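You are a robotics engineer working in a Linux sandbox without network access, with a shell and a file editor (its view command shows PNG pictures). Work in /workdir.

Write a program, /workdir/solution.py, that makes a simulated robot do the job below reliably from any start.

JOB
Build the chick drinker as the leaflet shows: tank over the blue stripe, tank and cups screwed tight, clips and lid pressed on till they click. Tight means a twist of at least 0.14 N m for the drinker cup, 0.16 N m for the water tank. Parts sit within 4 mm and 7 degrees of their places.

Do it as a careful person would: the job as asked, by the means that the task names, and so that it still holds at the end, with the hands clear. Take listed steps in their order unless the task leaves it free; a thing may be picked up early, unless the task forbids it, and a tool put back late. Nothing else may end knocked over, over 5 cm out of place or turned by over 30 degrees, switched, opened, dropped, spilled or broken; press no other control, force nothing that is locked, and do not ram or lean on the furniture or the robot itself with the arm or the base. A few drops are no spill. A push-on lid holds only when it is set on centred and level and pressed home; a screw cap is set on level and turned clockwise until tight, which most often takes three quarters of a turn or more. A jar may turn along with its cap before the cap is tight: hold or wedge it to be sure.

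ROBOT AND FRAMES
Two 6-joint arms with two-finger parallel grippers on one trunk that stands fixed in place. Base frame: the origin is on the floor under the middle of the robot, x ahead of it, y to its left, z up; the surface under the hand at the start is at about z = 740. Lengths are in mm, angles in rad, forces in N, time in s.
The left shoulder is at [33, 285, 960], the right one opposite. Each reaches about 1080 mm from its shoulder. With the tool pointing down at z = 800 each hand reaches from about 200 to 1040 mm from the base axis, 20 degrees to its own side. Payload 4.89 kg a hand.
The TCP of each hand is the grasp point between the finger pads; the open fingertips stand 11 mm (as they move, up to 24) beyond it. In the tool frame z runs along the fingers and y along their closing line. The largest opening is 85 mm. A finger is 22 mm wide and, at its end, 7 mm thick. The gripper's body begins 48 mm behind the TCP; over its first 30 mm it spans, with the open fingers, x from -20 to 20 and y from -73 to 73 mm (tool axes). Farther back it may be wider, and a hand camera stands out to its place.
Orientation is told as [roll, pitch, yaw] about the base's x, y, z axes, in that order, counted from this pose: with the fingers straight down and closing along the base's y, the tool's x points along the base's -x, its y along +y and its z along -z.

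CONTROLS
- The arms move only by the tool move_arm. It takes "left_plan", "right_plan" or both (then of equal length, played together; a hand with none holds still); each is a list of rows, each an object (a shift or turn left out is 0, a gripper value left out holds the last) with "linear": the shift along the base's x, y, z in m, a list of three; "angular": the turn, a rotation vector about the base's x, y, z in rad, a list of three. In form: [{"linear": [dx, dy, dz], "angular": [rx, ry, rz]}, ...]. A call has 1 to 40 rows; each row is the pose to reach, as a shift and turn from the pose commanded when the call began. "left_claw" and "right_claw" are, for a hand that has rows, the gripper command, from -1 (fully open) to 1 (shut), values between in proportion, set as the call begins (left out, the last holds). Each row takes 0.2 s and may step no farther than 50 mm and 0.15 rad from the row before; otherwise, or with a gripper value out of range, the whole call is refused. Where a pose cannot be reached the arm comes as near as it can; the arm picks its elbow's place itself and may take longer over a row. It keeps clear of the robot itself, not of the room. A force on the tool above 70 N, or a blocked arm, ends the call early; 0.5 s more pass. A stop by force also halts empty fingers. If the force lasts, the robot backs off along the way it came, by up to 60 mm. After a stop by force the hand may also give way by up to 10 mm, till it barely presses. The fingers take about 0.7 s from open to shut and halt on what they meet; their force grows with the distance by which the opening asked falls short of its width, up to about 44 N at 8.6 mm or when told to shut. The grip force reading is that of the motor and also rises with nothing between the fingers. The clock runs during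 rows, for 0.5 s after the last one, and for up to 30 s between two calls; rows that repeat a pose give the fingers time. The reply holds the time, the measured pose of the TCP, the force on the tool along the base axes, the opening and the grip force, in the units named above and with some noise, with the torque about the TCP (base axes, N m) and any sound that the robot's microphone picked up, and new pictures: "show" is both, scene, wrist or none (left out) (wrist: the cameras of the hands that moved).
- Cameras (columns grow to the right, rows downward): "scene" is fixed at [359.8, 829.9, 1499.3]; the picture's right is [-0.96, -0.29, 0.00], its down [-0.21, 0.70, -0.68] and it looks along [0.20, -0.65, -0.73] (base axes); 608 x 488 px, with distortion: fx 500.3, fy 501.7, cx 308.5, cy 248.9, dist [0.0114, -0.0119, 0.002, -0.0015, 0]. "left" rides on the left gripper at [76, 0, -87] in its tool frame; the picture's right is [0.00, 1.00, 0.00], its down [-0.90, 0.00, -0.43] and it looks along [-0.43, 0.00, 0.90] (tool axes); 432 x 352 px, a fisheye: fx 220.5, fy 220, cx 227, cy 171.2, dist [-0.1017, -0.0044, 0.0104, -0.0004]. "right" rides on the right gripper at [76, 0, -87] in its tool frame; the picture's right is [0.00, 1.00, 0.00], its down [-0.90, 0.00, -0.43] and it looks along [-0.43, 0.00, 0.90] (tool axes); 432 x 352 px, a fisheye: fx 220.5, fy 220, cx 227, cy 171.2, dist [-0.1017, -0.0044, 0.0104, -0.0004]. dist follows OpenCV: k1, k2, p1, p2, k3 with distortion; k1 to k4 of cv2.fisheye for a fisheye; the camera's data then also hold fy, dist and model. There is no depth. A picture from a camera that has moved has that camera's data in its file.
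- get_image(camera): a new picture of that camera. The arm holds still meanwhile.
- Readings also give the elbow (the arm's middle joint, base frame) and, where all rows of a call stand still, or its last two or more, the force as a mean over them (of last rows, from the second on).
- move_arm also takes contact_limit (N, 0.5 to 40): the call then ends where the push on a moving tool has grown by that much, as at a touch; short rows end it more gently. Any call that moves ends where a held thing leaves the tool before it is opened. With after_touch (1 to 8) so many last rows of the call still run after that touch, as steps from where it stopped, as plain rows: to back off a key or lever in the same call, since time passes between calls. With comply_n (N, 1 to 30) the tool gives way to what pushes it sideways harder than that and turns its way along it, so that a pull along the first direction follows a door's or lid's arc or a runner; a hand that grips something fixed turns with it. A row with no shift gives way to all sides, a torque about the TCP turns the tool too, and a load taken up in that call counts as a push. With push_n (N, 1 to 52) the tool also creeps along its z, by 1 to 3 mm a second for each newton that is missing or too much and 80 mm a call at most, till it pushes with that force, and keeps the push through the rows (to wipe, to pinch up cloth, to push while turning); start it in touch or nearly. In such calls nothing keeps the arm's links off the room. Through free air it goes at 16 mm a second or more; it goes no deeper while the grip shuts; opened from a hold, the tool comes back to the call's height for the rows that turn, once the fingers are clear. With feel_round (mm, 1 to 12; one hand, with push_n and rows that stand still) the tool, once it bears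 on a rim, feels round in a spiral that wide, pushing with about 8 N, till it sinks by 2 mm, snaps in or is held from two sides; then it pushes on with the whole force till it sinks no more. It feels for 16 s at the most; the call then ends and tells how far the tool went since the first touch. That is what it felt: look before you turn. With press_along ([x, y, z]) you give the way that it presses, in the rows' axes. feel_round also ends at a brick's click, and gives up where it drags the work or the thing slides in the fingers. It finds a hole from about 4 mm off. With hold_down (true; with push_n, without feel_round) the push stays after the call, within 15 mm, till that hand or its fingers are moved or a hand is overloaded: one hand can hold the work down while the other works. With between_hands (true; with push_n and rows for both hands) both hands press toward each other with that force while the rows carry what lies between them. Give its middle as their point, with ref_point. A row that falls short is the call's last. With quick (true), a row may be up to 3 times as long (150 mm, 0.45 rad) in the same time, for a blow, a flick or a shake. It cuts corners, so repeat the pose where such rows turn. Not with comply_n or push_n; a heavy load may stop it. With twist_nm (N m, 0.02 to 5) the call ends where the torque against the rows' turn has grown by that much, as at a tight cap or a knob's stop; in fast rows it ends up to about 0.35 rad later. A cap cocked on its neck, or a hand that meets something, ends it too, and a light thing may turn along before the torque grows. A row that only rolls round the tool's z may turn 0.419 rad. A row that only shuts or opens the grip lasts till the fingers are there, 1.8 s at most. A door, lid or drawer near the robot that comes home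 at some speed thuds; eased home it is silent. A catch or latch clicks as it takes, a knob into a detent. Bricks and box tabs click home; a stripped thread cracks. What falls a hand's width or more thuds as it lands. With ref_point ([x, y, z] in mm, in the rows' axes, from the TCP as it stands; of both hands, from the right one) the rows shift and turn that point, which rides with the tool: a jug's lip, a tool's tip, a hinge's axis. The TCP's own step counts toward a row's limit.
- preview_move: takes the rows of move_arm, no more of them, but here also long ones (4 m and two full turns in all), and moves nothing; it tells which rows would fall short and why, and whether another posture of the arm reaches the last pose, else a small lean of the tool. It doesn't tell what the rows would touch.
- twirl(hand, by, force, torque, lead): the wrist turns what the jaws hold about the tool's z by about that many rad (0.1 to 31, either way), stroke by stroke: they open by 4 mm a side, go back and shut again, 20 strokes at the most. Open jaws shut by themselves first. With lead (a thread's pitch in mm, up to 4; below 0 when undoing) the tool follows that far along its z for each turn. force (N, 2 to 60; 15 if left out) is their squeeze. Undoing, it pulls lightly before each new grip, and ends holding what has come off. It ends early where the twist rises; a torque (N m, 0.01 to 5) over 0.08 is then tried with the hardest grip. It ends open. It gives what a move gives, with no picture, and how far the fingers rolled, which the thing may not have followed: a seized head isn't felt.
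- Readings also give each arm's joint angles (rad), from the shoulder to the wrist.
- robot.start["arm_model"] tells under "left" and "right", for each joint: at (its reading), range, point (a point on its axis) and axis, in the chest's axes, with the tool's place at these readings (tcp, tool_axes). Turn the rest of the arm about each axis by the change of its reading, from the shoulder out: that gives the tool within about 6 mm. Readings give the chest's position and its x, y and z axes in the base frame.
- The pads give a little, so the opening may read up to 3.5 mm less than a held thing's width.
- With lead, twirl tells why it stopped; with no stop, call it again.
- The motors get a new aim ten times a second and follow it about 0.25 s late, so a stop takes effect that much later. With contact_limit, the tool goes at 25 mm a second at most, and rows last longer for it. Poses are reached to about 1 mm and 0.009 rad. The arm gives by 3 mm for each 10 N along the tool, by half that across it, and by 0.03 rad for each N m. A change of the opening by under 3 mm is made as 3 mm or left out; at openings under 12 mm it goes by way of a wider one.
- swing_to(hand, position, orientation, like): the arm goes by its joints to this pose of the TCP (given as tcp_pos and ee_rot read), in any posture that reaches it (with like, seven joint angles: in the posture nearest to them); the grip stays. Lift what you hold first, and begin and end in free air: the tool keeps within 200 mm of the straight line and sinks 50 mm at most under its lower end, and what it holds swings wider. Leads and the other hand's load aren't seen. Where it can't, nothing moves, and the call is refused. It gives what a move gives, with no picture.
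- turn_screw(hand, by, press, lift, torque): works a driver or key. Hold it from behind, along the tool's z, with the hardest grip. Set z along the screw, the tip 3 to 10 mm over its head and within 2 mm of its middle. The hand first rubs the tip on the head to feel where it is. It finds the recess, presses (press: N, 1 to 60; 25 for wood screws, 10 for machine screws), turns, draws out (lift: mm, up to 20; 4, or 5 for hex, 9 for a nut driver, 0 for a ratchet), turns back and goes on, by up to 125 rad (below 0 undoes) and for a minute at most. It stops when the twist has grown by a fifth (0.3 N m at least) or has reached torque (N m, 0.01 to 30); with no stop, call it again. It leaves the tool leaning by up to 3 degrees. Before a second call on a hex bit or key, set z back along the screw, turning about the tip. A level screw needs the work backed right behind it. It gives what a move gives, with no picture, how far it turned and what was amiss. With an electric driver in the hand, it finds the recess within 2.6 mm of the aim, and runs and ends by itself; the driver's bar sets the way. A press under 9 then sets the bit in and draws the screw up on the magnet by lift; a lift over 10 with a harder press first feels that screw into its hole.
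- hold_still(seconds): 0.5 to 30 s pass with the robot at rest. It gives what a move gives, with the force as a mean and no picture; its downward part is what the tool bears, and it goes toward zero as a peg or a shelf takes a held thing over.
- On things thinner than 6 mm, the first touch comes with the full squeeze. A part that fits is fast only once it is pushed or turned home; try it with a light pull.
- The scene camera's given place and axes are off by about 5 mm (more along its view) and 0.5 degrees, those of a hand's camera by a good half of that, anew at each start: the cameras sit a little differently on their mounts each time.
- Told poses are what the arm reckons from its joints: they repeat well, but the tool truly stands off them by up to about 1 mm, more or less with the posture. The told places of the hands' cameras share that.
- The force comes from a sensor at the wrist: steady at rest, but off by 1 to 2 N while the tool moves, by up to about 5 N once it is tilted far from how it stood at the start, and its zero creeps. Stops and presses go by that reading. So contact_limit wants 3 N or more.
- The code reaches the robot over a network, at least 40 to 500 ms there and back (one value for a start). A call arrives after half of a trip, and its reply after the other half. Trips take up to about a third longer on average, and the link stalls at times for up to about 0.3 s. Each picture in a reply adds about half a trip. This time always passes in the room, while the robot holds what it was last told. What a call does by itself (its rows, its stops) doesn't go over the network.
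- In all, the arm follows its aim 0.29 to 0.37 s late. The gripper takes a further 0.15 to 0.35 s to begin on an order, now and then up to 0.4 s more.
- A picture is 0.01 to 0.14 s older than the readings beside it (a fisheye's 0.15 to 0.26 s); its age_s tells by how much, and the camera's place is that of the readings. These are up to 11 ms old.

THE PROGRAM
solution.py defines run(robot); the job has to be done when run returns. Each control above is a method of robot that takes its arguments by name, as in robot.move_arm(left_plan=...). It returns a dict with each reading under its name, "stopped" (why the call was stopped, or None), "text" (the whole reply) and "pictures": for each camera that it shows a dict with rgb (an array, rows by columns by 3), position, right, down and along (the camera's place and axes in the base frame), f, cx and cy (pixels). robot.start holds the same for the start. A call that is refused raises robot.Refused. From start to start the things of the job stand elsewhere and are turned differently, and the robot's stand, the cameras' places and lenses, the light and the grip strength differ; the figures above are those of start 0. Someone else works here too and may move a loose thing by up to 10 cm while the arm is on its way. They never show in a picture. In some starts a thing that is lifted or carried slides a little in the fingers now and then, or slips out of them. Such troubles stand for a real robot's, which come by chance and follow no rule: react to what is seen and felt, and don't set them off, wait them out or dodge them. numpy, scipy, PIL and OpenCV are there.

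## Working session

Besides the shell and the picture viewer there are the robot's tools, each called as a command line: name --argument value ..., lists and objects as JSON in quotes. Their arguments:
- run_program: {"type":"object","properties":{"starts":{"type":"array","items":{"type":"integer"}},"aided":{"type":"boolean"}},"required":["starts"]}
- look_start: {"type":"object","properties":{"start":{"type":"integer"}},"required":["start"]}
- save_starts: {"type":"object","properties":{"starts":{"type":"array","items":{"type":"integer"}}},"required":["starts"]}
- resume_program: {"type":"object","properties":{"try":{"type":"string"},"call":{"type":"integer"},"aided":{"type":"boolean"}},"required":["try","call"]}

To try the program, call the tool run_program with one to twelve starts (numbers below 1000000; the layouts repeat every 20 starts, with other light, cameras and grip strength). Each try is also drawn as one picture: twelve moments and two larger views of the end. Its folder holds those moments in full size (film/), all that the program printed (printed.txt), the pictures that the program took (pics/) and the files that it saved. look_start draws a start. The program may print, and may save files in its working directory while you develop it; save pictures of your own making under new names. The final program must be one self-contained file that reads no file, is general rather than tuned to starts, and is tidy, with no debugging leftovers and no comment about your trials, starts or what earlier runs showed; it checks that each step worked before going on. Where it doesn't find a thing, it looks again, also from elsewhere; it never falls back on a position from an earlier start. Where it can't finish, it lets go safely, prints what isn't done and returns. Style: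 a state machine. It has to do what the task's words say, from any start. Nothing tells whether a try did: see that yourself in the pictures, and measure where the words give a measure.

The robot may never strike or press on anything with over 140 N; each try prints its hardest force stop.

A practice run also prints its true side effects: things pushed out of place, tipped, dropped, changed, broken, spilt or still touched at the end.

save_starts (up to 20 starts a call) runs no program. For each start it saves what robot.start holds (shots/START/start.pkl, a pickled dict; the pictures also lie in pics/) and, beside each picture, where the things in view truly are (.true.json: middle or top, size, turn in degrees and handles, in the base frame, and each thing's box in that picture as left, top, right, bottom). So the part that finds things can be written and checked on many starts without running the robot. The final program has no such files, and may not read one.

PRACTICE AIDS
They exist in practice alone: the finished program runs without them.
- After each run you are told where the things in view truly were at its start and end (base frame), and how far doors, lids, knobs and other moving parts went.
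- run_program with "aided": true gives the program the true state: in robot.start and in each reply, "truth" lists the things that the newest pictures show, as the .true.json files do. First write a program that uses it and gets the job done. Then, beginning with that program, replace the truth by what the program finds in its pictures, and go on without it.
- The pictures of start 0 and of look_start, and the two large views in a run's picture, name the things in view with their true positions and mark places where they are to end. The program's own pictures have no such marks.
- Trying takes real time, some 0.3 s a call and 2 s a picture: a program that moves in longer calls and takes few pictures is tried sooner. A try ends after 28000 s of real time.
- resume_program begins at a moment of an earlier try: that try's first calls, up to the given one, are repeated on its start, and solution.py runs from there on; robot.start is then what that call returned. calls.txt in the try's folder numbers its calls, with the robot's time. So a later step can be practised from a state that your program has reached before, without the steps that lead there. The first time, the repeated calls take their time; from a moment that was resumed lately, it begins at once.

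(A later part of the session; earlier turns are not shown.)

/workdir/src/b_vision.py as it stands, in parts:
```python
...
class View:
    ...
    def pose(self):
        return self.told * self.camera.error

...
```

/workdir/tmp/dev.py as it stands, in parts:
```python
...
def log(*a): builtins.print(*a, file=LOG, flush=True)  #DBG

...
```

run_program --starts '[0,1,2,3]' --aided true

```text
start 0: the program ran to its end; ended at 1023 s after 378 calls; force stops 0; side effects: none; picture: runs/017_start0/film.png
truly, at the start (base frame, mm): square pipe middle [605.0, 118.0, 755.0], turned -102.0 degrees; end plug middle [493.0, 536.0, 752.0], turned -156.0 degrees; end plug middle [850.0, 400.0, 752.0], turned -40.0 degrees; cup float middle [489.0, -236.0, 761.0], turned -19.0 degrees; cup float middle [456.0, -177.0, 761.0], turned 147.0 degrees; cup float middle [512.0, 47.0, 761.0], turned 167.0 degrees; tank strainer middle [774.0, -37.0, 760.0], turned -86.0 degrees; saddle clip middle [566.0, 539.0, 749.0], turned -77.0 degrees; saddle clip middle [506.0, 417.0, 749.0], turned 71.0 degrees; drinker cup middle [895.0, 20.0, 759.0], turned -5.0 degrees; drinker cup middle [896.0, -166.0, 759.0], turned 116.0 degrees; drinker cup middle [710.0, -173.0, 759.0], turned 72.0 degrees; water tank middle [773.0, -310.0, 810.0], turned 59.0 degrees; tank lid middle [741.0, 440.0, 754.0], turned 132.0 degrees; drinker stand middle [735.0, 180.0, 779.0], turned -90.0 degrees
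truly, at the end (base frame, mm): square pipe middle [735.0, 179.0, 811.0], turned -91.0 degrees; end plug middle [737.0, 345.0, 806.0], turned 91.0 degrees; end plug middle [733.0, 13.0, 806.0], turned -87.0 degrees; cup float middle [735.0, 219.0, 855.0], turned 25.0 degrees; cup float middle [735.0, 140.0, 855.0], turned -152.0 degrees; cup float middle [734.0, 59.0, 855.0], turned -163.0 degrees; tank strainer middle [737.0, 302.0, 954.0], turned -21.0 degrees; saddle clip middle [734.0, 100.0, 814.0], turned -91.0 degrees; saddle clip middle [736.0, 259.0, 814.0], turned 89.0 degrees; drinker cup middle [735.0, 219.0, 837.0], turned -11.0 degrees; drinker cup middle [734.0, 139.0, 837.0], turned 56.0 degrees; drinker cup middle [733.0, 59.0, 837.0], turned 101.0 degrees; water tank middle [736.0, 301.0, 888.0], turned 114.0 degrees; tank lid middle [737.0, 302.0, 981.0], turned 176.0 degrees
set_down: the cup has left the fingers
set_down: the tank has left the fingers
The drinker is built.

start 1: the program ran to its end; ended at 686 s after 357 calls; force stops 0; side effects: drink pipe is still touched; drink cup2 is still touched; picture: runs/017_start1/film.png
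truly, at the start (base frame, mm): square pipe middle [649.0, 100.0, 755.0], turned -89.0 degrees; end plug middle [535.0, 203.0, 752.0], turned 71.0 degrees; end plug middle [779.0, 428.0, 752.0], turned -23.0 degrees; cup float middle [494.0, -205.0, 761.0], turned 80.0 degrees; cup float middle [846.0, -56.0, 761.0], turned 37.0 degrees; cup float middle [588.0, -56.0, 761.0], turned 94.0 degrees; tank strainer middle [760.0, -127.0, 760.0], turned 107.0 degrees; saddle clip middle [834.0, 375.0, 749.0], turned -12.0 degrees; saddle clip middle [695.0, 508.0, 749.0], turned -103.0 degrees; drinker cup middle [520.0, 89.0, 759.0], turned -37.0 degrees; drinker cup middle [752.0, -276.0, 759.0], turned 145.0 degrees; drinker cup middle [840.0, -208.0, 759.0], turned 88.0 degrees; water tank middle [761.0, -26.0, 810.0], turned 46.0 degrees; tank lid middle [596.0, 374.0, 754.0], turned -142.0 degrees; drinker stand middle [735.0, 180.0, 779.0], turned -90.0 degrees
truly, at the end (base frame, mm): square pipe middle [577.0, 188.0, 822.0], turned -72.0 degrees; end plug middle [627.0, 10.0, 752.0], turned -75.0 degrees; end plug middle [527.0, 362.0, 752.0], turned 107.0 degrees; cup float middle [494.0, -205.0, 761.0], turned 80.0 degrees; cup float middle [846.0, -56.0, 761.0], turned 37.0 degrees; cup float middle [588.0, -56.0, 761.0], turned 94.0 degrees; tank strainer middle [760.0, -127.0, 760.0], turned 107.0 degrees; saddle clip middle [549.0, 263.0, 824.0], turned -71.0 degrees; saddle clip middle [598.0, 109.0, 825.0], turned -73.0 degrees; drinker cup middle [616.0, 74.0, 849.0], turned -3.0 degrees; drinker cup middle [752.0, -276.0, 759.0], turned 145.0 degrees; drinker cup middle [590.0, 150.0, 853.0], turned 166.0 degrees; water tank middle [438.0,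 -61.0, 810.0], turned 46.0 degrees; tank lid middle [596.0, 374.0, 754.0], turned -142.0 degrees; drinker stand middle [735.0, 179.0, 779.0], turned -90.0 degrees; leaflet middle [1018.0, 186.0, 873.0], turned -97.0 degrees
align: the stand is not where it was
set_down: the cup did not come to rest on the table
set_down: the cup did not come to rest on the table
set_down: the cup did not come to rest on the table
set_down: the cup did not come to rest on the table
set_down: the cup did not come to rest on the table
set_down: the cup did not come to rest on the table
set_down: the cup did not come to rest on the table
set_down: the cup did not come to rest on the table
set_down: the cup did not come to rest on the table
set_down: the cup did not come to rest on the table
set_down: the cup did not come to rest on the table
set_down: the cup did not come to rest on the table
set_down: the cup did not come to rest on the table
set_down: the cup did not come to rest on the table
set_down: the cup did not come to rest on the table
set_down: the cup did not come to rest on the table
set_down: the cup did not come to rest on the table
set_down: the cup did not come to rest on the table
set_down: the cup did not come to rest on the table
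set_down: the cup did not come to rest on the table
set_down: the cup did not come to rest on the table
set_down: the cup did not come to rest on the table
set_down: the cup did not come to rest on the table
Not done: cup, cup, float, float, float, tank, strainer, lid.

start 2: the program ran to its end; ended at 917 s after 358 calls; force stops 0; side effects: none; picture: runs/017_start2/film.png
truly, at the start (base frame, mm): square pipe middle [375.0, 31.0, 755.0], turned -122.0 degrees; end plug middle [652.0, 430.0, 752.0], turned 21.0 degrees; end plug middle [504.0, 489.0, 752.0], turned -143.0 degrees; cup float middle [813.0, 34.0, 761.0], turned 8.0 degrees; cup float middle [567.0, -7.0, 761.0], turned 86.0 degrees; cup float middle [887.0, -235.0, 761.0], turned -104.0 degrees; tank strainer middle [702.0, -338.0, 760.0], turned -5.0 degrees; saddle clip middle [830.0, 317.0, 749.0], turned 110.0 degrees; saddle clip middle [785.0, 183.0, 749.0], turned -119.0 degrees; drinker cup middle [560.0, 198.0, 759.0], turned -24.0 degrees; drinker cup middle [787.0, -88.0, 759.0], turned -24.0 degrees; drinker cup middle [684.0, -74.0, 759.0], turned 166.0 degrees; water tank middle [550.0, 77.0, 810.0], turned -90.0 degrees; tank lid middle [594.0, 538.0, 754.0], turned -165.0 degrees; drinker stand middle [685.0, 130.0, 779.0], turned -90.0 degrees
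truly, at the end (base frame, mm): square pipe middle [685.0, 129.0, 811.0], turned -90.0 degrees; end plug middle [685.0, -36.0, 806.0], turned -87.0 degrees; end plug middle [685.0, 296.0, 806.0], turned 88.0 degrees; cup float middle [684.0, 90.0, 855.0], turned 24.0 degrees; cup float middle [685.0, 10.0, 855.0], turned 98.0 degrees; cup float middle [685.0, 169.0, 855.0], turned -59.0 degrees; tank strainer middle [685.0, 252.0, 954.0], turned 70.0 degrees; saddle clip middle [684.0, 57.0, 814.0], turned 91.0 degrees; saddle clip middle [685.0, 210.0, 815.0], turned -91.0 degrees; drinker cup middle [685.0, 89.0, 837.0], turned -24.0 degrees; drinker cup middle [685.0, 169.0, 837.0], turned -4.0 degrees; drinker cup middle [684.0, 9.0, 837.0], turned -180.0 degrees; water tank middle [685.0, 251.0, 888.0], turned -58.0 degrees; tank lid middle [685.0, 252.0, 981.0], turned -137.0 degrees
The drinker is built.

start 3: the program ran to its end; ended at 360 s after 193 calls; force stops 0; side effects: none; picture: runs/017_start3/film.png
truly, at the start (base frame, mm): square pipe middle [628.0, 328.0, 755.0], turned -97.0 degrees; end plug middle [491.0, 459.0, 752.0], turned 96.0 degrees; end plug middle [635.0, 540.0, 752.0], turned -120.0 degrees; cup float middle [703.0, -102.0, 761.0], turned 175.0 degrees; cup float middle [885.0, 19.0, 761.0], turned 137.0 degrees; cup float middle [901.0, -180.0, 761.0], turned 172.0 degrees; tank strainer middle [582.0, 75.0, 760.0], turned -58.0 degrees; saddle clip middle [542.0, 296.0, 749.0], turned 94.0 degrees; saddle clip middle [698.0, 643.0, 749.0], turned -9.0 degrees; drinker cup middle [677.0, -34.0, 759.0], turned -141.0 degrees; drinker cup middle [771.0, -155.0, 759.0], turned -141.0 degrees;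 drinker cup middle [739.0, -277.0, 759.0], turned -178.0 degrees; water tank middle [787.0, -72.0, 810.0], turned 103.0 degrees; tank lid middle [754.0, 492.0, 754.0], turned 170.0 degrees; drinker stand middle [735.0, 230.0, 779.0], turned -90.0 degrees
truly, at the end (base frame, mm): square pipe middle [735.0, 230.0, 811.0], turned -90.0 degrees; end plug middle [491.0, 459.0, 752.0], turned 96.0 degrees; end plug middle [635.0, 540.0, 752.0], turned -120.0 degrees; cup float middle [703.0, -102.0, 761.0], turned 175.0 degrees; cup float middle [885.0, 19.0, 761.0], turned 137.0 degrees; cup float middle [901.0, -180.0, 761.0], turned 172.0 degrees; tank strainer middle [582.0, 75.0, 760.0], turned -58.0 degrees; saddle clip middle [735.0, 310.0, 814.0], turned 90.0 degrees; saddle clip middle [710.0, 601.0, 747.0], turned -38.0 degrees; drinker cup middle [677.0, -34.0, 759.0], turned -141.0 degrees; drinker cup middle [771.0, -155.0, 759.0], turned -141.0 degrees; drinker cup middle [739.0, -277.0, 759.0], turned -178.0 degrees; water tank middle [787.0, -72.0, 810.0], turned 103.0 degrees; tank lid middle [754.0, 492.0, 754.0], turned 170.0 degrees; forked post middle [725.0, -820.0, 815.0], turned -90.0 degrees
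align: the clip has left the fingers
plan: found no way to take a clip to its place
Not done: clip, plug, plug, cup, cup, cup, float, float, float, tank, strainer, lid.
```

```bash
cd /workdir && cat > tmp/log.sh <<'EOF'
#!/bin/bash
# log.sh RUN_GLOB [all]
f=$(ls -d /workdir/runs/$1 | tail -1)/log.txt
sed -E 's/stopped in row ([0-9]+) \((left|right) hand\): /r\1 /; s/the force on the tool changed by as much as was asked/TOUCH/; s/; the commanded pose.*(heard|$)/ \1/; s/np.float64//g' $f | grep -v "^      rate" | if [ "$2" = all ]; then cat; else grep -v -E "^    #[0-9]+ (picture|[0-9]+s)" ; fi
EOF
tmp/log.sh 017_start1 all | sed -n '/^GRASP cup/,$p' | cut -c1-260 | sed -n 1,95p
```

```text
GRASP cup
    #179 349s l <518.7 89.3 822.5 y1.049 t0.004> w64.0 F [ 0.   0.2 -0.8] T [-0.04  0.02  0.  ]  
    #180 350s l <518.9 89.2 821.2 y1.049 t0.003> w64.0 F [-0.3  0.1 -0.7] T [-0.02 -0.05  0.  ]  
    #181 353s l <519.8 89.2 780.3 y1.049 t0.003> w64.0 F [ 0.4 -0.1 -1. ] T [0.02 0.04 0.01] {'contact_limit': 8} 
    #182 355s l <519.7 89.2 780.5 y1.049 t0.003> w49.9 F [ 0.6  0.1 -1.4] T [-0.01  0.08  0.01]  
    #183 357s l <519.2 89.4 847.9 y1.049 t0.007> w49.9 F [ 0.1 -0.1 -1.5] T [ 0.01  0.03 -0.01]  
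ALIGN cup
    #184 358s l <518.7 89.5 920.7 y1.049 t0.007> w49.9 F [ 0.3  0.4 -1.7] T [-0.04  0.03 -0.03]  
    #185 361s l <745.2 100.1 920.5 y1.306 t0.007> w49.9 F [ 0.3  0.  -0.6] T [-0.01  0.06 -0.01]  
    #186 picture [-1.48 -0.04 -0.85]
  held 0.49 [-0.    0.    0.08] [0. 0. 0.] 111
  stand 0.70 <733.9 179.9 740.0 y-1.571 t0.000> [-0.09 -0.94  0.  ]
  seat <733.9 59.5 818.0 y-1.573 t0.000> [-0.12 -1.62 -0.  ]
  truth stand<733.9 179.9 740.0 y-1.571 t0.000> off [-1.1  -0.06  0.  ] yaw -90.0 tilt 0
  truth cup<745.0 99.7 880.0 y1.306 t0.007> off [-1.13  0.78 -0.04] yaw -22.0 tilt 0
INSERT cup
    #187 362s l <733.1 59.4 920.2 y1.306 t0.005> w49.9 F [ 0.3 -0.6 -1.1] T [ 0.07  0.08 -0.01]  
    #188 364s l <734.7 60.5 870.2 y1.306 t0.006> w49.9 F [ 0.1 -0.3 -0.9] T [0.03 0.01 0.02]  
    #189 365s l <733.8 59.9 870.3 y1.314 t0.004> w49.9 F [ 0.3  0.2 -1.1] T [-0.02  0.06 -0.02]  
    #190 367s l <733.7 60.2 862.9 y1.314 t0.004> w49.9 F [ 0.2  0.3 -0.1] T [0.   0.   0.02] {'contact_limit': 4} r5 TOUCH 
  short 0.1 aside [-0.23  0.35 -4.46]
SCREW cup
    #191 448s l <733.6 60.7 861.9 y-1.182 t0.003> w73.9 F [ 0.1  0.4 -0.8] T [-0.07  0.01  0.  ] {'by': 22, 'force': 20, 'torque': 0.28, 'lead': 1.5} the twist at the wrist rose to the torque asked for fingers rolled: 19.216 strokes: 8 stopped: the twist at th
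  rolled 19.216
RELEASE cup
    #192 449s l <732.7 61.1 929.8 y-1.182 t0.003> w73.9 F [-0.4 -0.5 -1.4] T [ 0.08 -0.08 -0.01]  
    #193 picture [-1.13 -0.05 -0.95]
  seated 0.63 colour 0.77 [ 0.64  0.32 -0.  ]
  truth cup<733.8 60.2 818.0 y1.307 t0.000> off [-1.22  0.24 -0.  ] yaw -22.0 tilt 0
PLAN cup
  pick right cup<839.0 -208.6 740.0 y-0.000 t0.000> Grip(width=50, tips=20, along=0.0, turn=0.0) <839.0 -208.6 780.1 y0.785 t0.000> score 42.4 spot None
APPROACH cup
    #194 452s l <733.6 60.8 1059.9 y-1.182 t0.006> w73.9 F [-0.1  0.3 -1.4] T [-0.07  0.01 -0.02]  
    #195 456s l <439.8 580.1 1060.2 y-0.002 t0.002> w73.9 F [ 0.2 -1.2 -1.5] T [ 0.17  0.03 -0.01]  
    #196 459s r <838.7 -207.7 1059.9 y0.785 t0.003> w64.0 F [-0.2 -0.5  0.2] T [ 0.09 -0.02 -0.01]  
    #197 462s r <839.1 -209.4 848.3 y0.786 t0.004> w64.0 F [ 0.6 -0.3  1.1] T [0.06 0.11 0.01]  
    #198 picture [-0.58  0.71 -0.15]
  truth cup<840.2 -207.1 740.0 y-0.000 t0.000> off [0.16 0.92 0.  ] yaw 88.0 tilt 0
PLAN cup
  pick right cup<840.2 -207.1 740.0 y-0.000 t0.000> Grip(width=50, tips=20, along=0.0, turn=0.0) <840.2 -207.1 780.1 y0.785 t0.000> score 42.5 spot None
GRASP cup
    #199 464s r <840.5 -206.9 821.6 y0.786 t0.004> w64.0 F [-0.1 -0.2  0.8] T [ 0.05  0.01 -0.02]  
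    #200 465s r <840.1 -207.2 822.7 y0.785 t0.005> w64.0 F [-0.1  0.   1.1] T [ 0.02  0.01 -0.03]  
    #201 468s r <840.2 -207.0 779.8 y0.785 t0.005> w64.0 F [-0.3 -0.5  1.1] T [ 0.09 -0.02  0.  ] {'contact_limit': 8} 
    #202 470s r <840.2 -206.9 779.7 y0.785 t0.005> w48.8 F [ 0.1 -0.4  1.3] T [ 0.07  0.03 -0.01]  
    #203 471s r <839.8 -207.1 848.7 y0.785 t0.004> w48.8 F [ 0.1 -0.3  0.2] T [ 0.05  0.05 -0.02]  
ALIGN cup
    #204 473s r <839.6 -206.9 949.0 y0.785 t0.004> w48.8 F [-0.1 -0.5 -0.2] T [ 0.11  0.02 -0.02]  
    #205 476s r <717.5 172.8 949.7 y1.829 t0.004> w48.8 F [0.6 0.  0.6] T [0.04 0.11 0.  ]  
    #206 477s r <723.9 178.5 919.5 y1.827 t0.004> w48.8 F [-0.5  0.2  0.5] T [-0.01 -0.06  0.  ]  
    #207 picture [-0.76  0.68  0.43]
  held 0.67 [0.   0.   1.62] [-0. -0. -0.] 106
  stand 0.73 <734.8 180.7 740.0 y-1.572 t0.000> [0.86 0.76 0.  ]
  seat <734.7 140.7 818.0 y-1.575 t0.000> [0.61 1.2  0.  ]
  truth stand<734.8 180.7 740.0 y-1.572 t0.000> off [-0.21  0.7   0.  ] yaw -90.0 tilt 0
  truth cup<723.9 178.4 882.0 y1.827 t0.004> off [-0.18  0.38  2.  ] yaw 148.0 tilt 1
INSERT cup
    #208 479s r <734.4 140.6 920.4 y1.838 t0.003> w48.8 F [-0.8  0.4  1.2] T [-0.05 -0.08  0.  ]  
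    #209 481s r <734.7 140.3 868.6 y1.827 t0.009> w48.8 F [-0.3  0.4  0.9] T [-0.04 -0.05  0.01]  
    #210 482s r <735.1 141.7 867.5 y1.827 t0.003> w48.8 F [-0.2 -0.7  0.6] T [0.11 0.   0.  ]  
    #211 484s r <734.5 141.3 863.1 y1.827 t0.003> w48.8 F [0.3 0.2 1.1] T [-0.04  0.08 -0.01] {'contact_limit': 4} r5 TOUCH 
  short 2.6 aside [-0.39  0.02 -7.  ]
    #212 501s r <736.0 140.1 862.9 y1.829 t0.017> w48.8 F [-4.9  3.9  8.3] T [ 0.13  0.06 -0.02] {'push_n': 8, 'feel_round': 3, 'press_along': [0.0, 0.0, -0.9999999999999949]}  the right tool went since the first touch: [1.0, -1.2, 0.0]
    #213 502s r <735.2 140.0 862.9 y1.824 t0.004> w48.8 F [-0.5  4.4 -0.4] T [0.28 0.07 0.03]  
    #214 504s r <735.6 138.4 920.1 y1.831 t0.005> w48.8 F [-0.1 -0.1 -1.4] T [-0.02 -0.02  0.  ]   heard: pop, pop
ALIGN cup
    #215 505s r <718.3 175.0 920.1 y1.829 t0.006> w48.8 F [-0.1 -0.6 -1.2] T [ 0.06  0.   -0.03]  
    #216 507s r <724.7 179.4 918.2 y1.829 t0.004> w48.8 F [-0.7 -0.5 -0.9] T [ 0.03 -0.07  0.  ]  
    #217 picture [-0.48  0.65  0.31]
  held 0.66 [ 0.    0.   -0.04] [ 0. -0.  0.] 106
  stand 0.24 <735.3 179.9 740.0 y-1.584 t0.000> [ 0.04 -0.82  0.  ]
  truth stand<735.3 179.9 740.0 y-1.584 t0.000> off [0.32 0.88 0.  ] yaw -90.0 tilt 0
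  truth cup<725.0 179.3 880.0 y1.829 t0.004> off [0.04 0.26 1.98] yaw 149.0 tilt 1
TROUBLE the stand is not where it was
RECOVER cup
    #218 511s r <707.4 163.2 986.4 y1.829 t0.004> w48.8 F [ 0.  -0.4 -1.3] T [ 0.05  0.02 -0.03]  
SET_DOWN cup
    #219 512s r <589.7 150.2 986.3 y2.091 t0.003> w48.8 F [ 0.1  0.1 -0.3] T [-0.04  0.04  0.  ]  
    #220 514s r <589.8 150.4 838.2 y2.099 t0.001> w48.8 F [-0.1 -0.1 -0.6] T [-0.02 -0.02 -0.01]  
    #221 picture [-0.3   0.59  0.  ]
  held 0.63 [ 0.   -0.    0.13] [ 0. -0.  0.] 106
  truth cup<590.1 150.2 799.8 y2.099 t0.001> off [0.1  1.15 1.77] yaw 164.0 tilt 1
    #222 516s r <590.4 151.0 806.5 y2.091 t0.007> w48.8 F [-2.5 -1.1 26.8] T [-0.05  0.32 -0.01]  
    #223 517s r <590.3 150.9 806.6 y2.089 t0.008> w48.8 F [0.5 0.4 2.9] T [ 0.   -0.04 -0.02] {'contact_limit': 4} r3 TOUCH 
TROUBLE the cup did not come to rest on the table
RECOVER cup
    #224 519s r <589.5 150.1 873.7 y2.089 t0.004> w48.8 F [-0.4 -0.1 -1.7] T [-0.03 -0.05 -0.01]  
SET_DOWN cup
    #225 520s r <590.4 150.4 874.1 y2.098 t0.005> w48.8 F [ 0.2  0.2 -1.7] T [-0.06  0.04 -0.01]  
    #226 522s r <589.9 149.7 837.8 y2.089 t0.004> w48.8 F [-0.2  0.2 -1. ] T [-0.06 -0.01  0.  ]  
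    #227 picture [-0.56  1.05  0.25]
  held 0.62 [ 0.   -0.   -0.05] [ 0. -0.  0.] 106
  truth cup<589.7 149.9 799.9 y2.089 t0.004> off [0.7  0.93 1.92] yaw 164.0 tilt 1
    #228 524s r <590.0 150.8 806.4 y2.098 t0.007> w48.8 F [-4.8 -3.6 27.8] T [-0.14  0.29 -0.02]  
    #229 525s r <590.1 151.2 805.1 y2.098 t0.007> w48.8 F [-0.1 -0.3  0.5] T [ 0.12  0.03 -0.01] {'contact_limit': 4} r3 TOUCH 
```

```bash
cd /workdir && grep -n "heard" runs/017_start2/log.txt | cut -c1-120,200-330; tmp/log.sh 017_start2 all | sed -n '/^ALIGN clip/,/^PLAN plug/p' | cut -c1-200 | head -90
```

```text
181:    #95 175s l <685.4 208.9 829.8 y-1.564 t0.002> w44.8 F [-4.   1.  18.6] T [0.04 0.22 0.06]   heard: snap
229:    #122 216s l <685.2 48.8 831.2 y-1.569 t0.006> w44.8 F [-5.   1.6 17.8] T [0.14 0.18 0.  ]   heard: snap
331:    #173 298s l <683.8 -75.2 848.0 y-1.571 t0.005> w48.8 F [ 0.2  0.1 -1.1] T [-0.01  0.03 -0.01]   heard: pop, pop
690:    #352 908s l <685.3 251.7 1011.7 y1.831 t0.004> w16.6 F [-0.8  0.2 13.3] T [0.11 0.03 0.  ]   heard: snap
ALIGN clip
    #83 160s l <785.5 181.3 921.9 y-2.060 t0.003> w44.8 F [ 0.7 -0.6 -0.1] T [0.11 0.09 0.02]  
    #84 162s l <685.2 169.4 921.7 y-1.573 t0.005> w44.8 F [ 0.3 -0.5  0.5] T [0.09 0.03 0.02]  
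    #85 163s l <685.4 168.5 892.0 y-1.575 t0.003> w44.8 F [ 0.  -1.   0.5] T [0.16 0.   0.  ]  
    #86 picture [ 0.52 -0.95 -0.5 ]
  held 0.52 [-0.  -0.   0.7] [ 0. -0. -0.] 63
  stand 0.83 <685.3 128.8 740.0 y-1.571 t0.000> [-0.05  0.02  0.  ]
  seat <685.3 208.8 804.0 y-1.571 t0.000> [-0.05  0.02  0.  ]
  truth clip<685.0 168.4 866.0 y1.567 t0.003> off [ 0.07 -0.64 -0.49] yaw -91.0 tilt 0
  truth stand<685.3 128.8 740.0 y-1.571 t0.000> off [ 0.34 -1.2   0.  ] yaw -90.0 tilt 0
INSERT clip
    #87 164s l <685.2 209.1 891.9 y-1.566 t0.004> w44.8 F [ 1.  -0.9  0.4] T [0.16 0.12 0.01]  
    #88 166s l <685.4 208.5 849.8 y-1.574 t0.000> w44.8 F [ 0.  -0.3  0.7] T [0.06 0.01 0.02]  
    #89 167s l <685.4 208.5 849.9 y-1.566 t0.000> w44.8 F [ 0.6 -0.7  0.8] T [0.11 0.09 0.01]  
    #90 170s l <685.5 208.5 831.2 y-1.566 t0.002> w44.8 F [ 0.4 -0.2  3.2] T [0.16 0.13 0.03] {'contact_limit': 4} 
  short 0.2 aside [-0.34  0.19 -1.31]
PRESS clip
    #91 171s l <685.6 208.5 831.1 y-1.566 t0.002> w44.8 F [-0.7 -0.3  7.3] T [0.16 0.15 0.03]  
    #92 172s l <685.6 208.5 831.0 y-1.566 t0.002> w44.8 F [-1.  -0.3  9.4] T [0.17 0.24 0.04]  
    #93 173s l <685.6 208.5 831.0 y-1.566 t0.003> w44.8 F [-2.6 -0.2 13.5] T [0.2  0.21 0.05]  
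    #94 174s l <685.6 208.5 830.9 y-1.566 t0.003> w44.8 F [-2.9  0.2 15.8] T [0.18 0.26 0.04]  
    #95 175s l <685.4 208.9 829.8 y-1.564 t0.002> w44.8 F [-4.   1.  18.6] T [0.04 0.22 0.06]   heard: snap
RELEASE clip
    #96 177s l <685.4 208.9 829.8 y-1.566 t0.004> w58.8 F [ 0.6 -0.5  0.2] T [0.11 0.08 0.02]  
    #97 178s l <685.2 209.1 890.0 y-1.566 t0.004> w58.8 F [ 0.6 -0.9  0. ] T [0.14 0.09 0.  ]  
    #98 picture [ 0.39 -0.91 -0.57]
  seated 0.58 colour 0.00 [ 0.28  0.09 -0.  ]
  truth clip<685.2 209.1 804.0 y1.571 t0.000> off [ 0.24 -0.92 -0.5 ] yaw -91.0 tilt 0
PLAN clip
  pick left clip<829.8 315.6 740.0 y1.914 t0.000> Grip(width=45, tips=5, along=0.0, turn=0.0) <829.8 315.6 766.0 y-1.227 t0.000> score 38.3 spot None
APPROACH clip
    #99 180s l <830.0 315.3 890.6 y-1.230 t0.005> w58.8 F [ 0.3 -1.1  0.5] T [0.16 0.04 0.01]  
    #100 182s l <829.9 315.5 833.6 y-1.229 t0.007> w58.8 F [ 0.9 -0.6  0.2] T [0.1  0.14 0.02]  
    #101 picture [ 0.3  -0.87 -0.65]
  truth clip<830.4 315.8 740.0 y1.903 t0.000> off [ 0.37 -1.2   0.5 ] yaw 110.0 tilt 0
PLAN clip
  pick left clip<830.4 315.8 740.0 y1.903 t0.000> Grip(width=45, tips=5, along=0.0, turn=0.0) <830.4 315.8 766.0 y-1.238 t0.000> score 39.1 spot None
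GRASP clip
    #102 183s l <830.0 315.6 807.7 y-1.236 t0.005> w58.8 F [ 0.2 -1.   0.3] T [0.16 0.02 0.02]  
    #103 184s l <831.1 316.0 807.6 y-1.236 t0.004> w58.8 F [ 0.3 -0.6  0. ] T [0.11 0.05 0.02]  
    #104 187s l <830.0 315.8 766.6 y-1.237 t0.006> w58.8 F [ 0.3 -0.5  0.4] T [0.08 0.04 0.02] {'contact_limit': 8} 
    #105 189s l <830.0 316.1 766.8 y-1.238 t0.003> w44.8 F [ 0.  -1.2  0.5] T [ 0.19 -0.01  0.01]  
    #106 190s l <830.2 315.9 833.6 y-1.238 t0.004> w44.8 F [ 0.  -0.8  0.1] T [0.14 0.01 0.02]  
ALIGN clip
    #107 192s l <830.5 315.4 952.9 y-1.238 t0.004> w44.8 F [ 0.6 -0.9  0.3] T [0.14 0.08 0.01]  
    #108 195s l <685.4 10.6 952.8 y-1.572 t0.002> w44.8 F [ 0.8 -0.2  0.2] T [0.05 0.13 0.01]  
    #109 197s l <685.8 7.9 892.6 y-1.572 t0.002> w44.8 F [ 0.5 -0.9  0. ] T [0.16 0.07 0.02]  
    #110 picture [ 0.51 -1.02 -0.65]
  held 0.55 [-0.   -0.   -0.67] [-0. -0. -0.] 67
  stand 0.78 <685.5 128.7 740.0 y-1.569 t0.000> [ 0.23 -0.14  0.  ]
  seat <685.6 48.7 804.0 y-1.569 t0.000> [ 0.23 -0.14  0.  ]
  truth stand<685.5 128.7 740.0 y-1.569 t0.000> off [ 0.46 -1.34  0.  ] yaw -90.0 tilt 0
  truth clip<686.0 7.3 865.8 y1.570 t0.002> off [ 0.01 -1.63  0.3 ] yaw 90.0 tilt 0
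INSERT clip
    #111 199s l <685.3 48.8 892.8 y-1.563 t0.008> w44.8 F [ 0.4 -0.9  0.2] T [0.16 0.06 0.01]  
    #112 200s l <685.0 49.3 850.9 y-1.573 t0.003> w44.8 F [ 0.3 -0.3  1. ] T [0.06 0.05 0.01]  
    #113 201s l <686.1 49.7 850.9 y-1.573 t0.002> w44.8 F [ 0.3 -0.9  0.3] T [0.14 0.05 0.01]  
    #114 203s l <686.2 49.0 845.0 y-1.573 t0.002> w44.8 F [ 0.4 -1.1 -0.3] T [0.17 0.06 0.02] {'contact_limit': 4} r6 TOUCH 
  short 13.0 aside [ -0.06   0.63 -14.1 ]
    #115 208s l <685.4 49.1 832.2 y-1.576 t0.012> w44.8 F [-0.4 -0.8  1.3] T [ 0.13 -0.01  0.02] {'push_n': 8, 'feel_round': 3, 'press_along': [0.0, 0.0, -0.9999999999999996]} r2 it sank and bears aga
  short 0.2 aside [ 0.04 -0.17 -1.3 ]
    #116 209s l <685.4 49.2 832.2 y-1.567 t0.006> w44.8 F [-0.2 -1.2  1.3] T [ 0.18 -0.01  0.02]  
PRESS clip
    #117 210s l <685.5 49.1 832.1 y-1.567 t0.007> w44.8 F [-0.5 -0.5  4.1] T [0.11 0.01 0.02]  
    #118 212s l <685.7 49.1 832.1 y-1.567 t0.007> w44.8 F [-0.5 -0.3  6.8] T [0.12 0.09 0.02]  
    #119 213s l <685.8 49.0 832.0 y-1.569 t0.007> w44.8 F [-1.8  0.2 11.4] T [ 0.16  0.15 -0.01]  
    #120 214s l <685.8 48.9 831.9 y-1.569 t0.007> w44.8 F [-2.6  0.5 13.1] T [ 0.17  0.13 -0.02]  
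    #121 215s l <685.8 48.9 831.9 y-1.569 t0.007> w44.8 F [-3.2  0.8 15. ] T [ 0.18  0.14 -0.03]  
    #122 216s l <685.2 48.8 831.2 y-1.569 t0.006> w44.8 F [-5.   1.6 17.8] T [0.14 0.18 0.  ]   heard: snap
RELEASE clip
    #123 218s l <685.1 48.9 831.1 y-1.567 t0.007> w58.8 F [ 0.2 -0.6  0.4] T [0.11 0.04 0.01]  
    #124 219s l <685.4 49.4 890.7 y-1.567 t0.007> w58.8 F [ 0.3 -0.4  0.6] T [0.07 0.04 0.01]  
    #125 picture [ 0.32 -0.88 -0.32]
  seated 0.54 colour 0.00 [0.28 0.43 0.  ]
  truth clip<685.1 48.9 804.0 y1.572 t0.000> off [ 0.15 -1.06 -0.5 ] yaw 90.0 tilt 0
PLAN clip
  pick left plug<651.9 428.9 740.0 y0.382 t0.000> Grip(width=24, tips=5, along=10, turn=0.0) <661.2 432.6 768.3 y0.382 t0.000> score 39.0 spot None
APPROACH plug
    #126 221s l <684.8 49.5 921.5 y-1.567 t0.007> w38.1 F [ 0.7 -1.   0.1] T [0.15 0.09 0.01]  
    #127 225s l <661.2 432.9 921.3 y0.382 t0.003> w38.1 F [-0.4 -0.6  0. ] T [ 0.1  -0.05  0.01]  
    #128 226s l <660.9 432.3 835.5 y0.380 t0.002> w38.1 F [ 0.9 -1.1  0.4] T [0.18 0.13 0.03]  
    #129 picture [ 0.44 -0.84 -0.75]
  truth plug<651.5 429.0 740.0 y0.359 t0.000> off [-0.49 -1.04  0.  ] yaw 21.0 tilt 0
PLAN plug
```

```bash
cd /workdir && tmp/log.sh 017_start2 all | sed -n '/#150 /,/#185 /p' | cut -c1-220; tmp/log.sh 017_start2 | grep -E "held|short|seated|rolled|^[A-Z]" | tr '\n' ' ' | sed -E 's/(PLAN [a-zA-Z]+ APPROACH)/\n\1/g; s/\[[^]]*\] \[[^]]*\] [0-9]+//g' | cut -c1-330
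```

```text
    #150 259s l <496.6 482.5 810.2 y0.627 t0.006> w38.1 F [ 0.1 -0.8 -0.1] T [0.13 0.03 0.02]  
    #151 260s l <496.5 482.4 810.3 y0.635 t0.003> w38.1 F [ 0.  -0.5  0.1] T [0.08 0.02 0.02]  
    #152 263s l <496.0 482.3 768.8 y0.635 t0.003> w38.1 F [ 0.7 -1.2  0.3] T [0.17 0.1  0.02] {'contact_limit': 8} 
    #153 264s l <496.0 482.3 768.9 y0.635 t0.003> w24.1 F [ 0.4 -0.7  0.7] T [0.1  0.05 0.03]  
    #154 266s l <495.6 482.0 835.4 y0.626 t0.004> w24.1 F [ 0.4 -0.6  0.3] T [0.11 0.06 0.  ]  
ALIGN plug
    #155 267s l <496.0 481.7 886.2 y0.626 t0.004> w24.1 F [ 0.   0.4 -0.6] T [-0.07  0.02  0.01]  
    #156 271s l <684.9 281.2 885.6 y-1.567 t0.003> w24.1 F [ 0.7  0.  -0.4] T [-0.01  0.1   0.  ]  
    #157 picture [ 0.76 -0.92 -0.45]
  held 0.71 [-0.    0.   -0.86] [ 0. -0. -0.] 34
  stand 0.76 <685.5 129.0 740.0 y-1.568 t0.000> [0.13 0.62 0.  ]
  seat <684.9 291.5 795.0 y1.574 t0.000> [-0.09  1.39 -0.  ]
  truth stand<685.5 129.0 740.0 y-1.568 t0.000> off [ 0.53 -0.96  0.  ] yaw -90.0 tilt 0
  truth plug<685.1 271.0 856.7 y1.575 t0.003> off [ 0.04 -0.97 -0.26] yaw 90.0 tilt 0
INSERT plug
    #158 272s l <685.3 322.6 886.4 y-1.565 t0.009> w24.1 F [ 0.8 -0.5  0. ] T [0.09 0.11 0.  ]  
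    #159 274s l <684.9 322.3 823.8 y-1.576 t0.004> w24.1 F [ 0.6 -0.7  0.6] T [0.12 0.1  0.02]  
    #160 275s l <684.8 323.4 824.0 y-1.564 t0.004> w24.1 F [ 0.  -0.9  0.6] T [ 0.15 -0.01  0.  ]  
    #161 278s l <685.3 300.5 823.8 y-1.564 t0.005> w24.1 F [-0.3  1.2  0.7] T [0.16 0.   0.  ] {'contact_limit': 4} 
  short -1.1 aside [-1.06  0.35  0.18]
RELEASE plug
    #162 279s l <684.7 299.2 823.8 y-1.564 t0.005> w38.1 F [ 0.4 -0.7 -0.3] T [0.1  0.09 0.01]  
    #163 281s l <685.2 299.7 892.3 y-1.564 t0.005> w38.1 F [ 0.5 -1.3 -0.2] T [0.19 0.09 0.  ]  
    #164 picture [ 0.79 -1.02 -0.85]
  seated 0.69 colour 0.76 [-1.03  0.23  0.  ]
  truth plug<684.7 290.5 795.0 y1.573 t0.000> off [ 0.71 -1.51 -0.  ] yaw 90.0 tilt 3
PLAN plug
  pick left cup<684.0 -74.8 740.0 y-0.000 t0.000> Grip(width=50, tips=20, along=0.0, turn=0.0) <684.0 -74.8 780.1 y-1.571 t0.000> score 32.0 spot None
APPROACH cup
    #165 283s l <684.9 299.4 921.4 y-1.564 t0.005> w64.0 F [ 0.7 -1.2  0. ] T [0.19 0.11 0.  ]  
    #166 286s l <684.9 -73.6 921.6 y-1.571 t0.004> w64.0 F [ 0.7 -0.7  0.7] T [0.11 0.12 0.  ]  
    #167 289s l <683.6 -74.8 848.8 y-1.573 t0.004> w64.0 F [ 0.6 -0.9 -0.2] T [0.12 0.09 0.01]  
    #168 picture [ 0.49 -1.19 -0.73]
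  truth cup<684.2 -75.1 740.0 y-0.000 t0.000> off [ 0.19 -1.13  0.  ] yaw 166.0 tilt 0
PLAN cup
  pick left cup<684.2 -75.1 740.0 y-0.000 t0.000> Grip(width=50, tips=20, along=0.0, turn=0.0) <684.2 -75.1 780.1 y-1.571 t0.000> score 33.8 spot None
GRASP cup
    #169 290s l <684.3 -75.9 821.5 y-1.572 t0.005> w64.0 F [ 0.8 -0.8  0.2] T [0.11 0.12 0.01]  
    #170 292s l <684.0 -74.8 822.8 y-1.570 t0.005> w64.0 F [ 0.8 -0.4  0.6] T [0.07 0.11 0.02]  
    #171 294s l <684.0 -75.4 779.8 y-1.564 t0.008> w64.0 F [ 0.3 -0.2 -0.2] T [0.04 0.06 0.01] {'contact_limit': 8} 
    #172 296s l <684.2 -75.3 779.8 y-1.562 t0.009> w48.8 F [ 0.4 -0.8 -0.2] T [0.12 0.06 0.01]  
    #173 298s l <683.8 -75.2 848.0 y-1.571 t0.005> w48.8 F [ 0.2  0.1 -1.1] T [-0.01  0.03 -0.01]   heard: pop, pop
ALIGN cup
    #174 299s l <684.0 -75.2 919.7 y-1.571 t0.005> w48.8 F [ 1.1 -0.3 -0.6] T [ 0.05  0.15 -0.01]  
    #175 300s l <696.4 -29.8 919.7 y-1.315 t0.005> w48.8 F [ 0.4 -0.7  0.2] T [0.09 0.05 0.  ]  
    #176 picture [ 0.6  -1.18 -0.7 ]
  held 0.50 [-0.   -0.    0.65] [-0. -0.  0.] 101
  stand 0.63 <685.5 128.5 740.0 y-1.573 t0.000> [-0.64 -0.53  0.  ]
  seat <685.2 8.4 818.0 y-1.573 t0.000> [-0.55 -1.15 -0.  ]
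  truth cup<696.2 -29.5 879.9 y-1.315 t0.005> off [ 0.31 -1.45 -0.07] yaw 180.0 tilt 1
  truth stand<685.5 128.5 740.0 y-1.573 t0.000> off [ 0.52 -1.49  0.  ] yaw -90.0 tilt 0
INSERT cup
    #177 302s l <685.2 8.7 920.7 y-1.305 t0.003> w48.8 F [ 0.4 -0.7  0.4] T [0.11 0.05 0.  ]  
    #178 303s l <685.6 7.9 869.0 y-1.314 t0.004> w48.8 F [ 0.1 -0.9 -0.2] T [0.14 0.02 0.01]  
    #179 304s l <685.5 7.8 870.1 y-1.314 t0.005> w48.8 F [ 0.2 -0.5  0. ] T [0.07 0.04 0.01]  
    #180 306s l <685.9 8.0 862.3 y-1.314 t0.004> w48.8 F [ 1.2 -1.   1.1] T [0.23 0.15 0.02] {'contact_limit': 4} r5 TOUCH 
  short 0.1 aside [-0.16  0.59 -4.53]
SCREW cup
    #181 372s l <684.7 8.2 859.1 y-3.055 t0.016> w72.9 F [ 0.  -0.7  0.5] T [ 0.1  -0.01  0.03] {'by': 22, 'force': 20, 'torque': 0.28, 'lead': 1.5}  fingers rolled: 17.453 strokes: 7
    #182 397s l <685.2 8.4 859.3 y-1.649 t0.011> w72.2 F [ 0.3 -0.3  0.5] T [0.05 0.03 0.  ] {'by': 22, 'force': 20, 'torque': 0.28, 'lead': 1.5} the twist at the wrist rose to the torque asked for fingers rolled: 1.536 
  rolled 18.989
RELEASE cup
    #183 399s l <685.2 8.8 927.2 y-1.649 t0.011> w72.2 F [ 0.1 -0.7 -0.1] T [0.11 0.01 0.01]  
    #184 picture [ 0.6  -1.25 -1.03]
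  seated 0.59 colour 0.90 [ 0.73 -0.11 -0.  ]
  truth cup<685.3 7.6 818.0 y-1.311 t0.000> off [ 0.28 -2.35 -0.  ] yaw -180.0 tilt 0
PLAN cup
  pick left cup<560.3 196.7 740.0 y-0.000 t0.000> Grip(width=50, tips=20, along=0.0, turn=0.0) <560.3 196.7 780.1 y-1.309 t0.000> score 43.3 spot None
APPROACH cup
    #185 402s l <560.5 196.1 926.7 y-1.314 t0.003> w64.0 F [ 0.1 -0.9 -0.2] T [0.14 0.   0.02]  
SURVEY None PLAN None CALIBRATE None 
PLAN None APPROACH pipe PLAN pipe GRASP pipe ALIGN pipe   held 0.57  INSERT pipe   short 22.6 aside [ -0.33   0.43 -22.64]   short 0.0 aside [-0.53 -0.07 -0.04] RELEASE pipe   seated 0.77 colour 0.91 [ 1.14  0.17 -0.  ] 
PLAN pipe APPROACH clip PLAN clip GRASP clip ALIGN clip   held 0.52  INSERT clip   short 0.2 aside [-0.34  0.19 -1.31] PRESS clip RELEASE clip   seated 0.58 colour 0.00 [ 0.28  0.09 -0.  ] 
PLAN clip APPROACH clip PLAN clip GRASP clip ALIGN clip   held 0.55  INSERT clip   short 13.0 aside [ -0.06   0.63 -14.1 ]   short 0.2 aside [ 0.04 -0.17 -1.3 ] PRESS clip RELEASE clip   seated 0.54 colour 0.00 [0.28 0.43 0.  ] 
PLAN clip APPROACH plug PLAN plug GRASP plug ALIGN plug   held 0.56  INSERT plug   short -1.6 aside [ 1.62  0.33 -0.3 ] RELEASE plug   seated 0.87 colour 0.31 [-1.96  0.01  0.  ] 
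PLAN plug APPROACH plug PLAN plug GRASP plug ALIGN plug   held 0.71  INSERT plug   short -1.1 aside [-1.06  0.35  0.18] RELEASE plug   seated 0.69 colour 0.76 [-1.03  0.23  0.  ] 
PLAN plug APPROACH cup PLAN cup GRASP cup ALIGN cup   held 0.50  INSERT cup   short 0.1 aside [-0.16  0.59 -4.53] SCREW cup   rolled 18.989 RELEASE cup   seated 0.59 colour 0.90 [ 0.73 -0.11 -0.  ] 
PLAN cup APPROACH cup PLAN cup GRASP cup ALIGN cup   held 0.42  INSERT cup   short 0.3 aside [ 0.6   0.67 -4.67] SCREW cup   rolled 18.832 RELEASE cup   seated 0.64 colour 0.00 [-0.01  0.3  -0.  ] 
PLAN cup APPROACH cup PLAN cup GRASP cup ALIGN cup   held 0.55  INSERT cup   short 0.8 aside [ 0.19 -0.52 -5.15] SCREW cup   rolled 18.099 RELEASE cup   seated 0.61 colour 0.92 [-0.31 -0.9  -0.  ] 
PLAN cup APPROACH float PLAN float GRASP float ALIGN float   held 0.60  INSERT float   short -1.2 aside [ 0.38 -0.18  1.23] RELEASE float   seated 0.97 colour 0.00 [-0.62 -0.36 -0.  ] 
PLAN float APPROACH float PLAN float GRASP float ALIGN float   held 0.76  INSERT float   short -0.2 aside [0.21 0.71 0.25] RELEASE float   seated 0.75 colour 0.00 [-1.    0.42 -0.  ] 
PLAN float APPROACH float PLAN float GRASP float ALIGN float   held 0.53  INSERT float   short -0.7 aside [0.51 0.21 0.72] RELEASE float   seated 0.66 colour 0.00 [ 0.95 -0.05 -0.  ] 
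PLAN float APPROACH tank PLAN tank GRASP tank SET_DOWN tank   held 0.73  
PLAN tank APPROACH tank PLAN tank GRASP tank ALIGN tank   held 0.65  INSERT tank   short 0.5 aside [-0.28  0.21 -5.48] SCREW tank   rolled 18.5 RELEASE tank   seated 0.92 colour 0.89 [ 0.21 -0.32 -0.  ] 
PLAN tank APPROACH strainer PLAN strainer GRASP strainer ALIGN strainer   held 0.64  INSERT strainer   short 0.3 aside [-0.31  0.26 -0.28] RELEASE strainer   seated 0.85 colour 0.93 [ 0.27  0.08 -0.  ] 
PLAN strainer APPROACH lid PLAN lid GRASP lid ALIGN lid   held 0.61  INSERT lid   short 0.0 aside [-0.29  0.01 -1.05] PRESS lid RELEASE lid   seated 0.88 colour 0.98 [ 0.26 -0.43 -0.  ] PLAN lid FINISH None 
```

```bash
cd /workdir && tmp/log.sh 017_start0 all | grep -B7 -A12 "left the fingers" | cut -c1-220;  tmp/log.sh 017_start3 all | grep -B7 -A12 "left the fingers" | cut -c1-220
```

```text
    #199 535s l <886.2 22.6 822.4 y-0.262 t0.118> w63.5 F [-0.4  0.8 -0.2] T [-0.12 -0.05 -0.02]  
    #200 537s l <892.1 20.3 780.8 y-0.262 t0.118> w63.5 F [-0.1  0.9  0.1] T [-0.14  0.   -0.02] {'contact_limit': 8} 
    #201 539s l <892.0 20.1 781.2 y-0.263 t0.121> w49.6 F [-0.2  0.8 -0.2] T [-0.12 -0.01 -0.01]  
    #202 541s l <883.2 22.3 848.9 y-0.255 t0.113> w49.6 F [-0.3  0.6 -1. ] T [-0.11 -0.05 -0.01]  
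SET_DOWN cup
    #203 542s l <882.5 22.7 939.1 y-0.253 t0.113> w49.6 F [-0.1  0.8 -0.9] T [-0.13  0.   -0.02]  
    #204 544s l <649.6 -59.6 938.1 y-0.529 t0.122> w33.6 F [-0.4  0.9 -0.3] T [-0.15 -0.05 -0.02]  r6 the held thing left the tool 
TROUBLE the cup has left the fingers
RECOVER cup
  dropped cup<650.3 -60.2 896.9 y-0.529 t0.004>
    #205 546s l <649.6 -59.5 1006.1 y-0.528 t0.120> w0.0 F [-0.2  0.5 -0.8] T [-0.08 -0.02 -0.02]  
PLAN cup
SEARCH cup
    #206 547s l <649.8 -59.7 1060.2 y-0.528 t0.120> w0.0 F [-0.1  1.  -0.5] T [-0.16 -0.01 -0.02]  
    #207 551s l <439.2 580.3 1059.9 y-0.004 t0.006> w0.0 F [-0.3  0.2 -0.2] T [-0.03 -0.03  0.01]  
    #208 556s r <650.4 -60.7 1060.1 y0.543 t0.005> w85.3 F [ 0.3 -0.2 -0.3] T [ 0.    0.03 -0.02]  
    #209 558s r <650.0 -59.4 1040.3 y0.552 t0.008> w85.3 F [ 0.6 -0.3 -0.3] T [0.04 0.07 0.  ]  
    #210 picture [-0.85  0.36  0.33]
    #211 562s r <650.2 -60.0 1039.8 y-1.056 t0.003> w85.3 F [ 0.3 -0.2 -0.5] T [0.01 0.05 0.  ]  
    #212 picture [-0.47 -0.02  0.35]
--
GRASP tank
    #301 809s r <771.4 -310.7 913.4 y0.787 t0.002> w67.9 F [-0.2  0.   0.1] T [-0.01 -0.06  0.02]  
    #302 812s r <771.4 -310.7 871.4 y0.787 t0.002> w67.9 F [0.2 0.2 0.3] T [-0.03  0.01  0.  ] {'contact_limit': 8} 
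    #303 814s r <771.4 -310.7 871.6 y0.787 t0.002> w53.6 F [ 0.  -0.4  0.1] T [ 0.04 -0.03  0.  ]  
    #304 815s r <772.1 -310.6 939.3 y0.780 t0.005> w53.6 F [-0.8  0.1 -0.6] T [-0.01 -0.11 -0.01]  
SET_DOWN tank
    #305 818s r <589.4 -149.8 939.4 y1.049 t0.002> w30.7 F [-0.4  0.4  0.1] T [-0.04 -0.07  0.01]  r6 the held thing left the tool 
TROUBLE the tank has left the fingers
RECOVER tank
  dropped tank<589.7 -149.8 807.8 y1.049 t0.002>
    #306 819s r <589.6 -149.7 1007.7 y1.049 t0.002> w0.0 F [ 0.6 -0.2 -0.3] T [0.03 0.07 0.  ]  
PLAN tank
SEARCH tank
    #307 821s r <589.9 -149.8 1039.7 y1.047 t0.004> w84.7 F [-0.3  0.3  0.2] T [-0.05 -0.05 -0.01]  
    #308 823s r <589.8 -149.9 1039.9 y0.475 t0.004> w84.7 F [-0.3  0.4 -0.2] T [-0.05 -0.03 -0.03]  
    #309 picture [-0.63  0.37  0.45]
    #310 827s r <589.3 -149.7 1040.4 y-1.128 t0.005> w84.7 F [-0.6  0.3 -0.3] T [-0.05 -0.1   0.01]  
    #311 picture [-0.77  0.26 -0.05]
  truths []
  missing []
    #101 196s l <698.6 641.8 807.8 y-0.185 t0.006> w58.8 F [ 0.1 -0.2  0.4] T [0.03 0.01 0.01]  
    #102 199s l <698.2 641.5 766.3 y-0.185 t0.005> w58.8 F [ 0.5 -0.4  0.1] T [0.07 0.08 0.01] {'contact_limit': 8} 
    #103 201s l <698.2 641.5 766.3 y-0.185 t0.005> w44.7 F [ 0.3 -0.3  0.2] T [0.06 0.06 0.01]  
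    #104 202s l <698.3 641.4 834.4 y-0.185 t0.005> w44.7 F [ 0.  -0.4 -0.3] T [0.07 0.01 0.  ]  
ALIGN clip
    #105 204s l <698.4 641.3 892.2 y-0.185 t0.005> w44.7 F [ 0.5 -0.3 -0.3] T [ 0.06  0.07 -0.01]  
    #106 206s l <722.1 295.2 892.1 y-1.084 t0.000> w0.0 F [ 0.5 -0.5 -0.1] T [ 0.06  0.09 -0.01]  r8 the held thing left the tool 
TROUBLE the clip has left the fingers
RECOVER clip
  dropped clip<722.2 295.0 865.8 y2.058 t0.000>
    #107 208s l <722.1 295.5 960.0 y-1.082 t0.002> w0.0 F [ 0.4 -0.2 -0.3] T [ 0.04  0.07 -0.01]  
PLAN clip
SEARCH clip
    #108 209s l <722.0 295.6 1039.9 y-1.082 t0.003> w85.3 F [ 0.3  0.2 -0.4] T [ 0.    0.06 -0.01]  
    #109 212s l <722.5 295.3 1040.1 y-0.187 t0.003> w85.3 F [ 0.4 -0.3  0.1] T [0.06 0.06 0.01]  
    #110 picture [-0.23 -0.74 -0.3 ]
    #111 216s l <722.2 294.5 1040.1 y-1.791 t0.001> w85.3 F [0.5 0.  0.2] T [0.01 0.07 0.  ]  
    #112 picture [-0.39 -0.83 -0.5 ]
  truths [('clip', [710.0, 601.0, 747.0], -38.0, 90)]
  missing ['clip']
```

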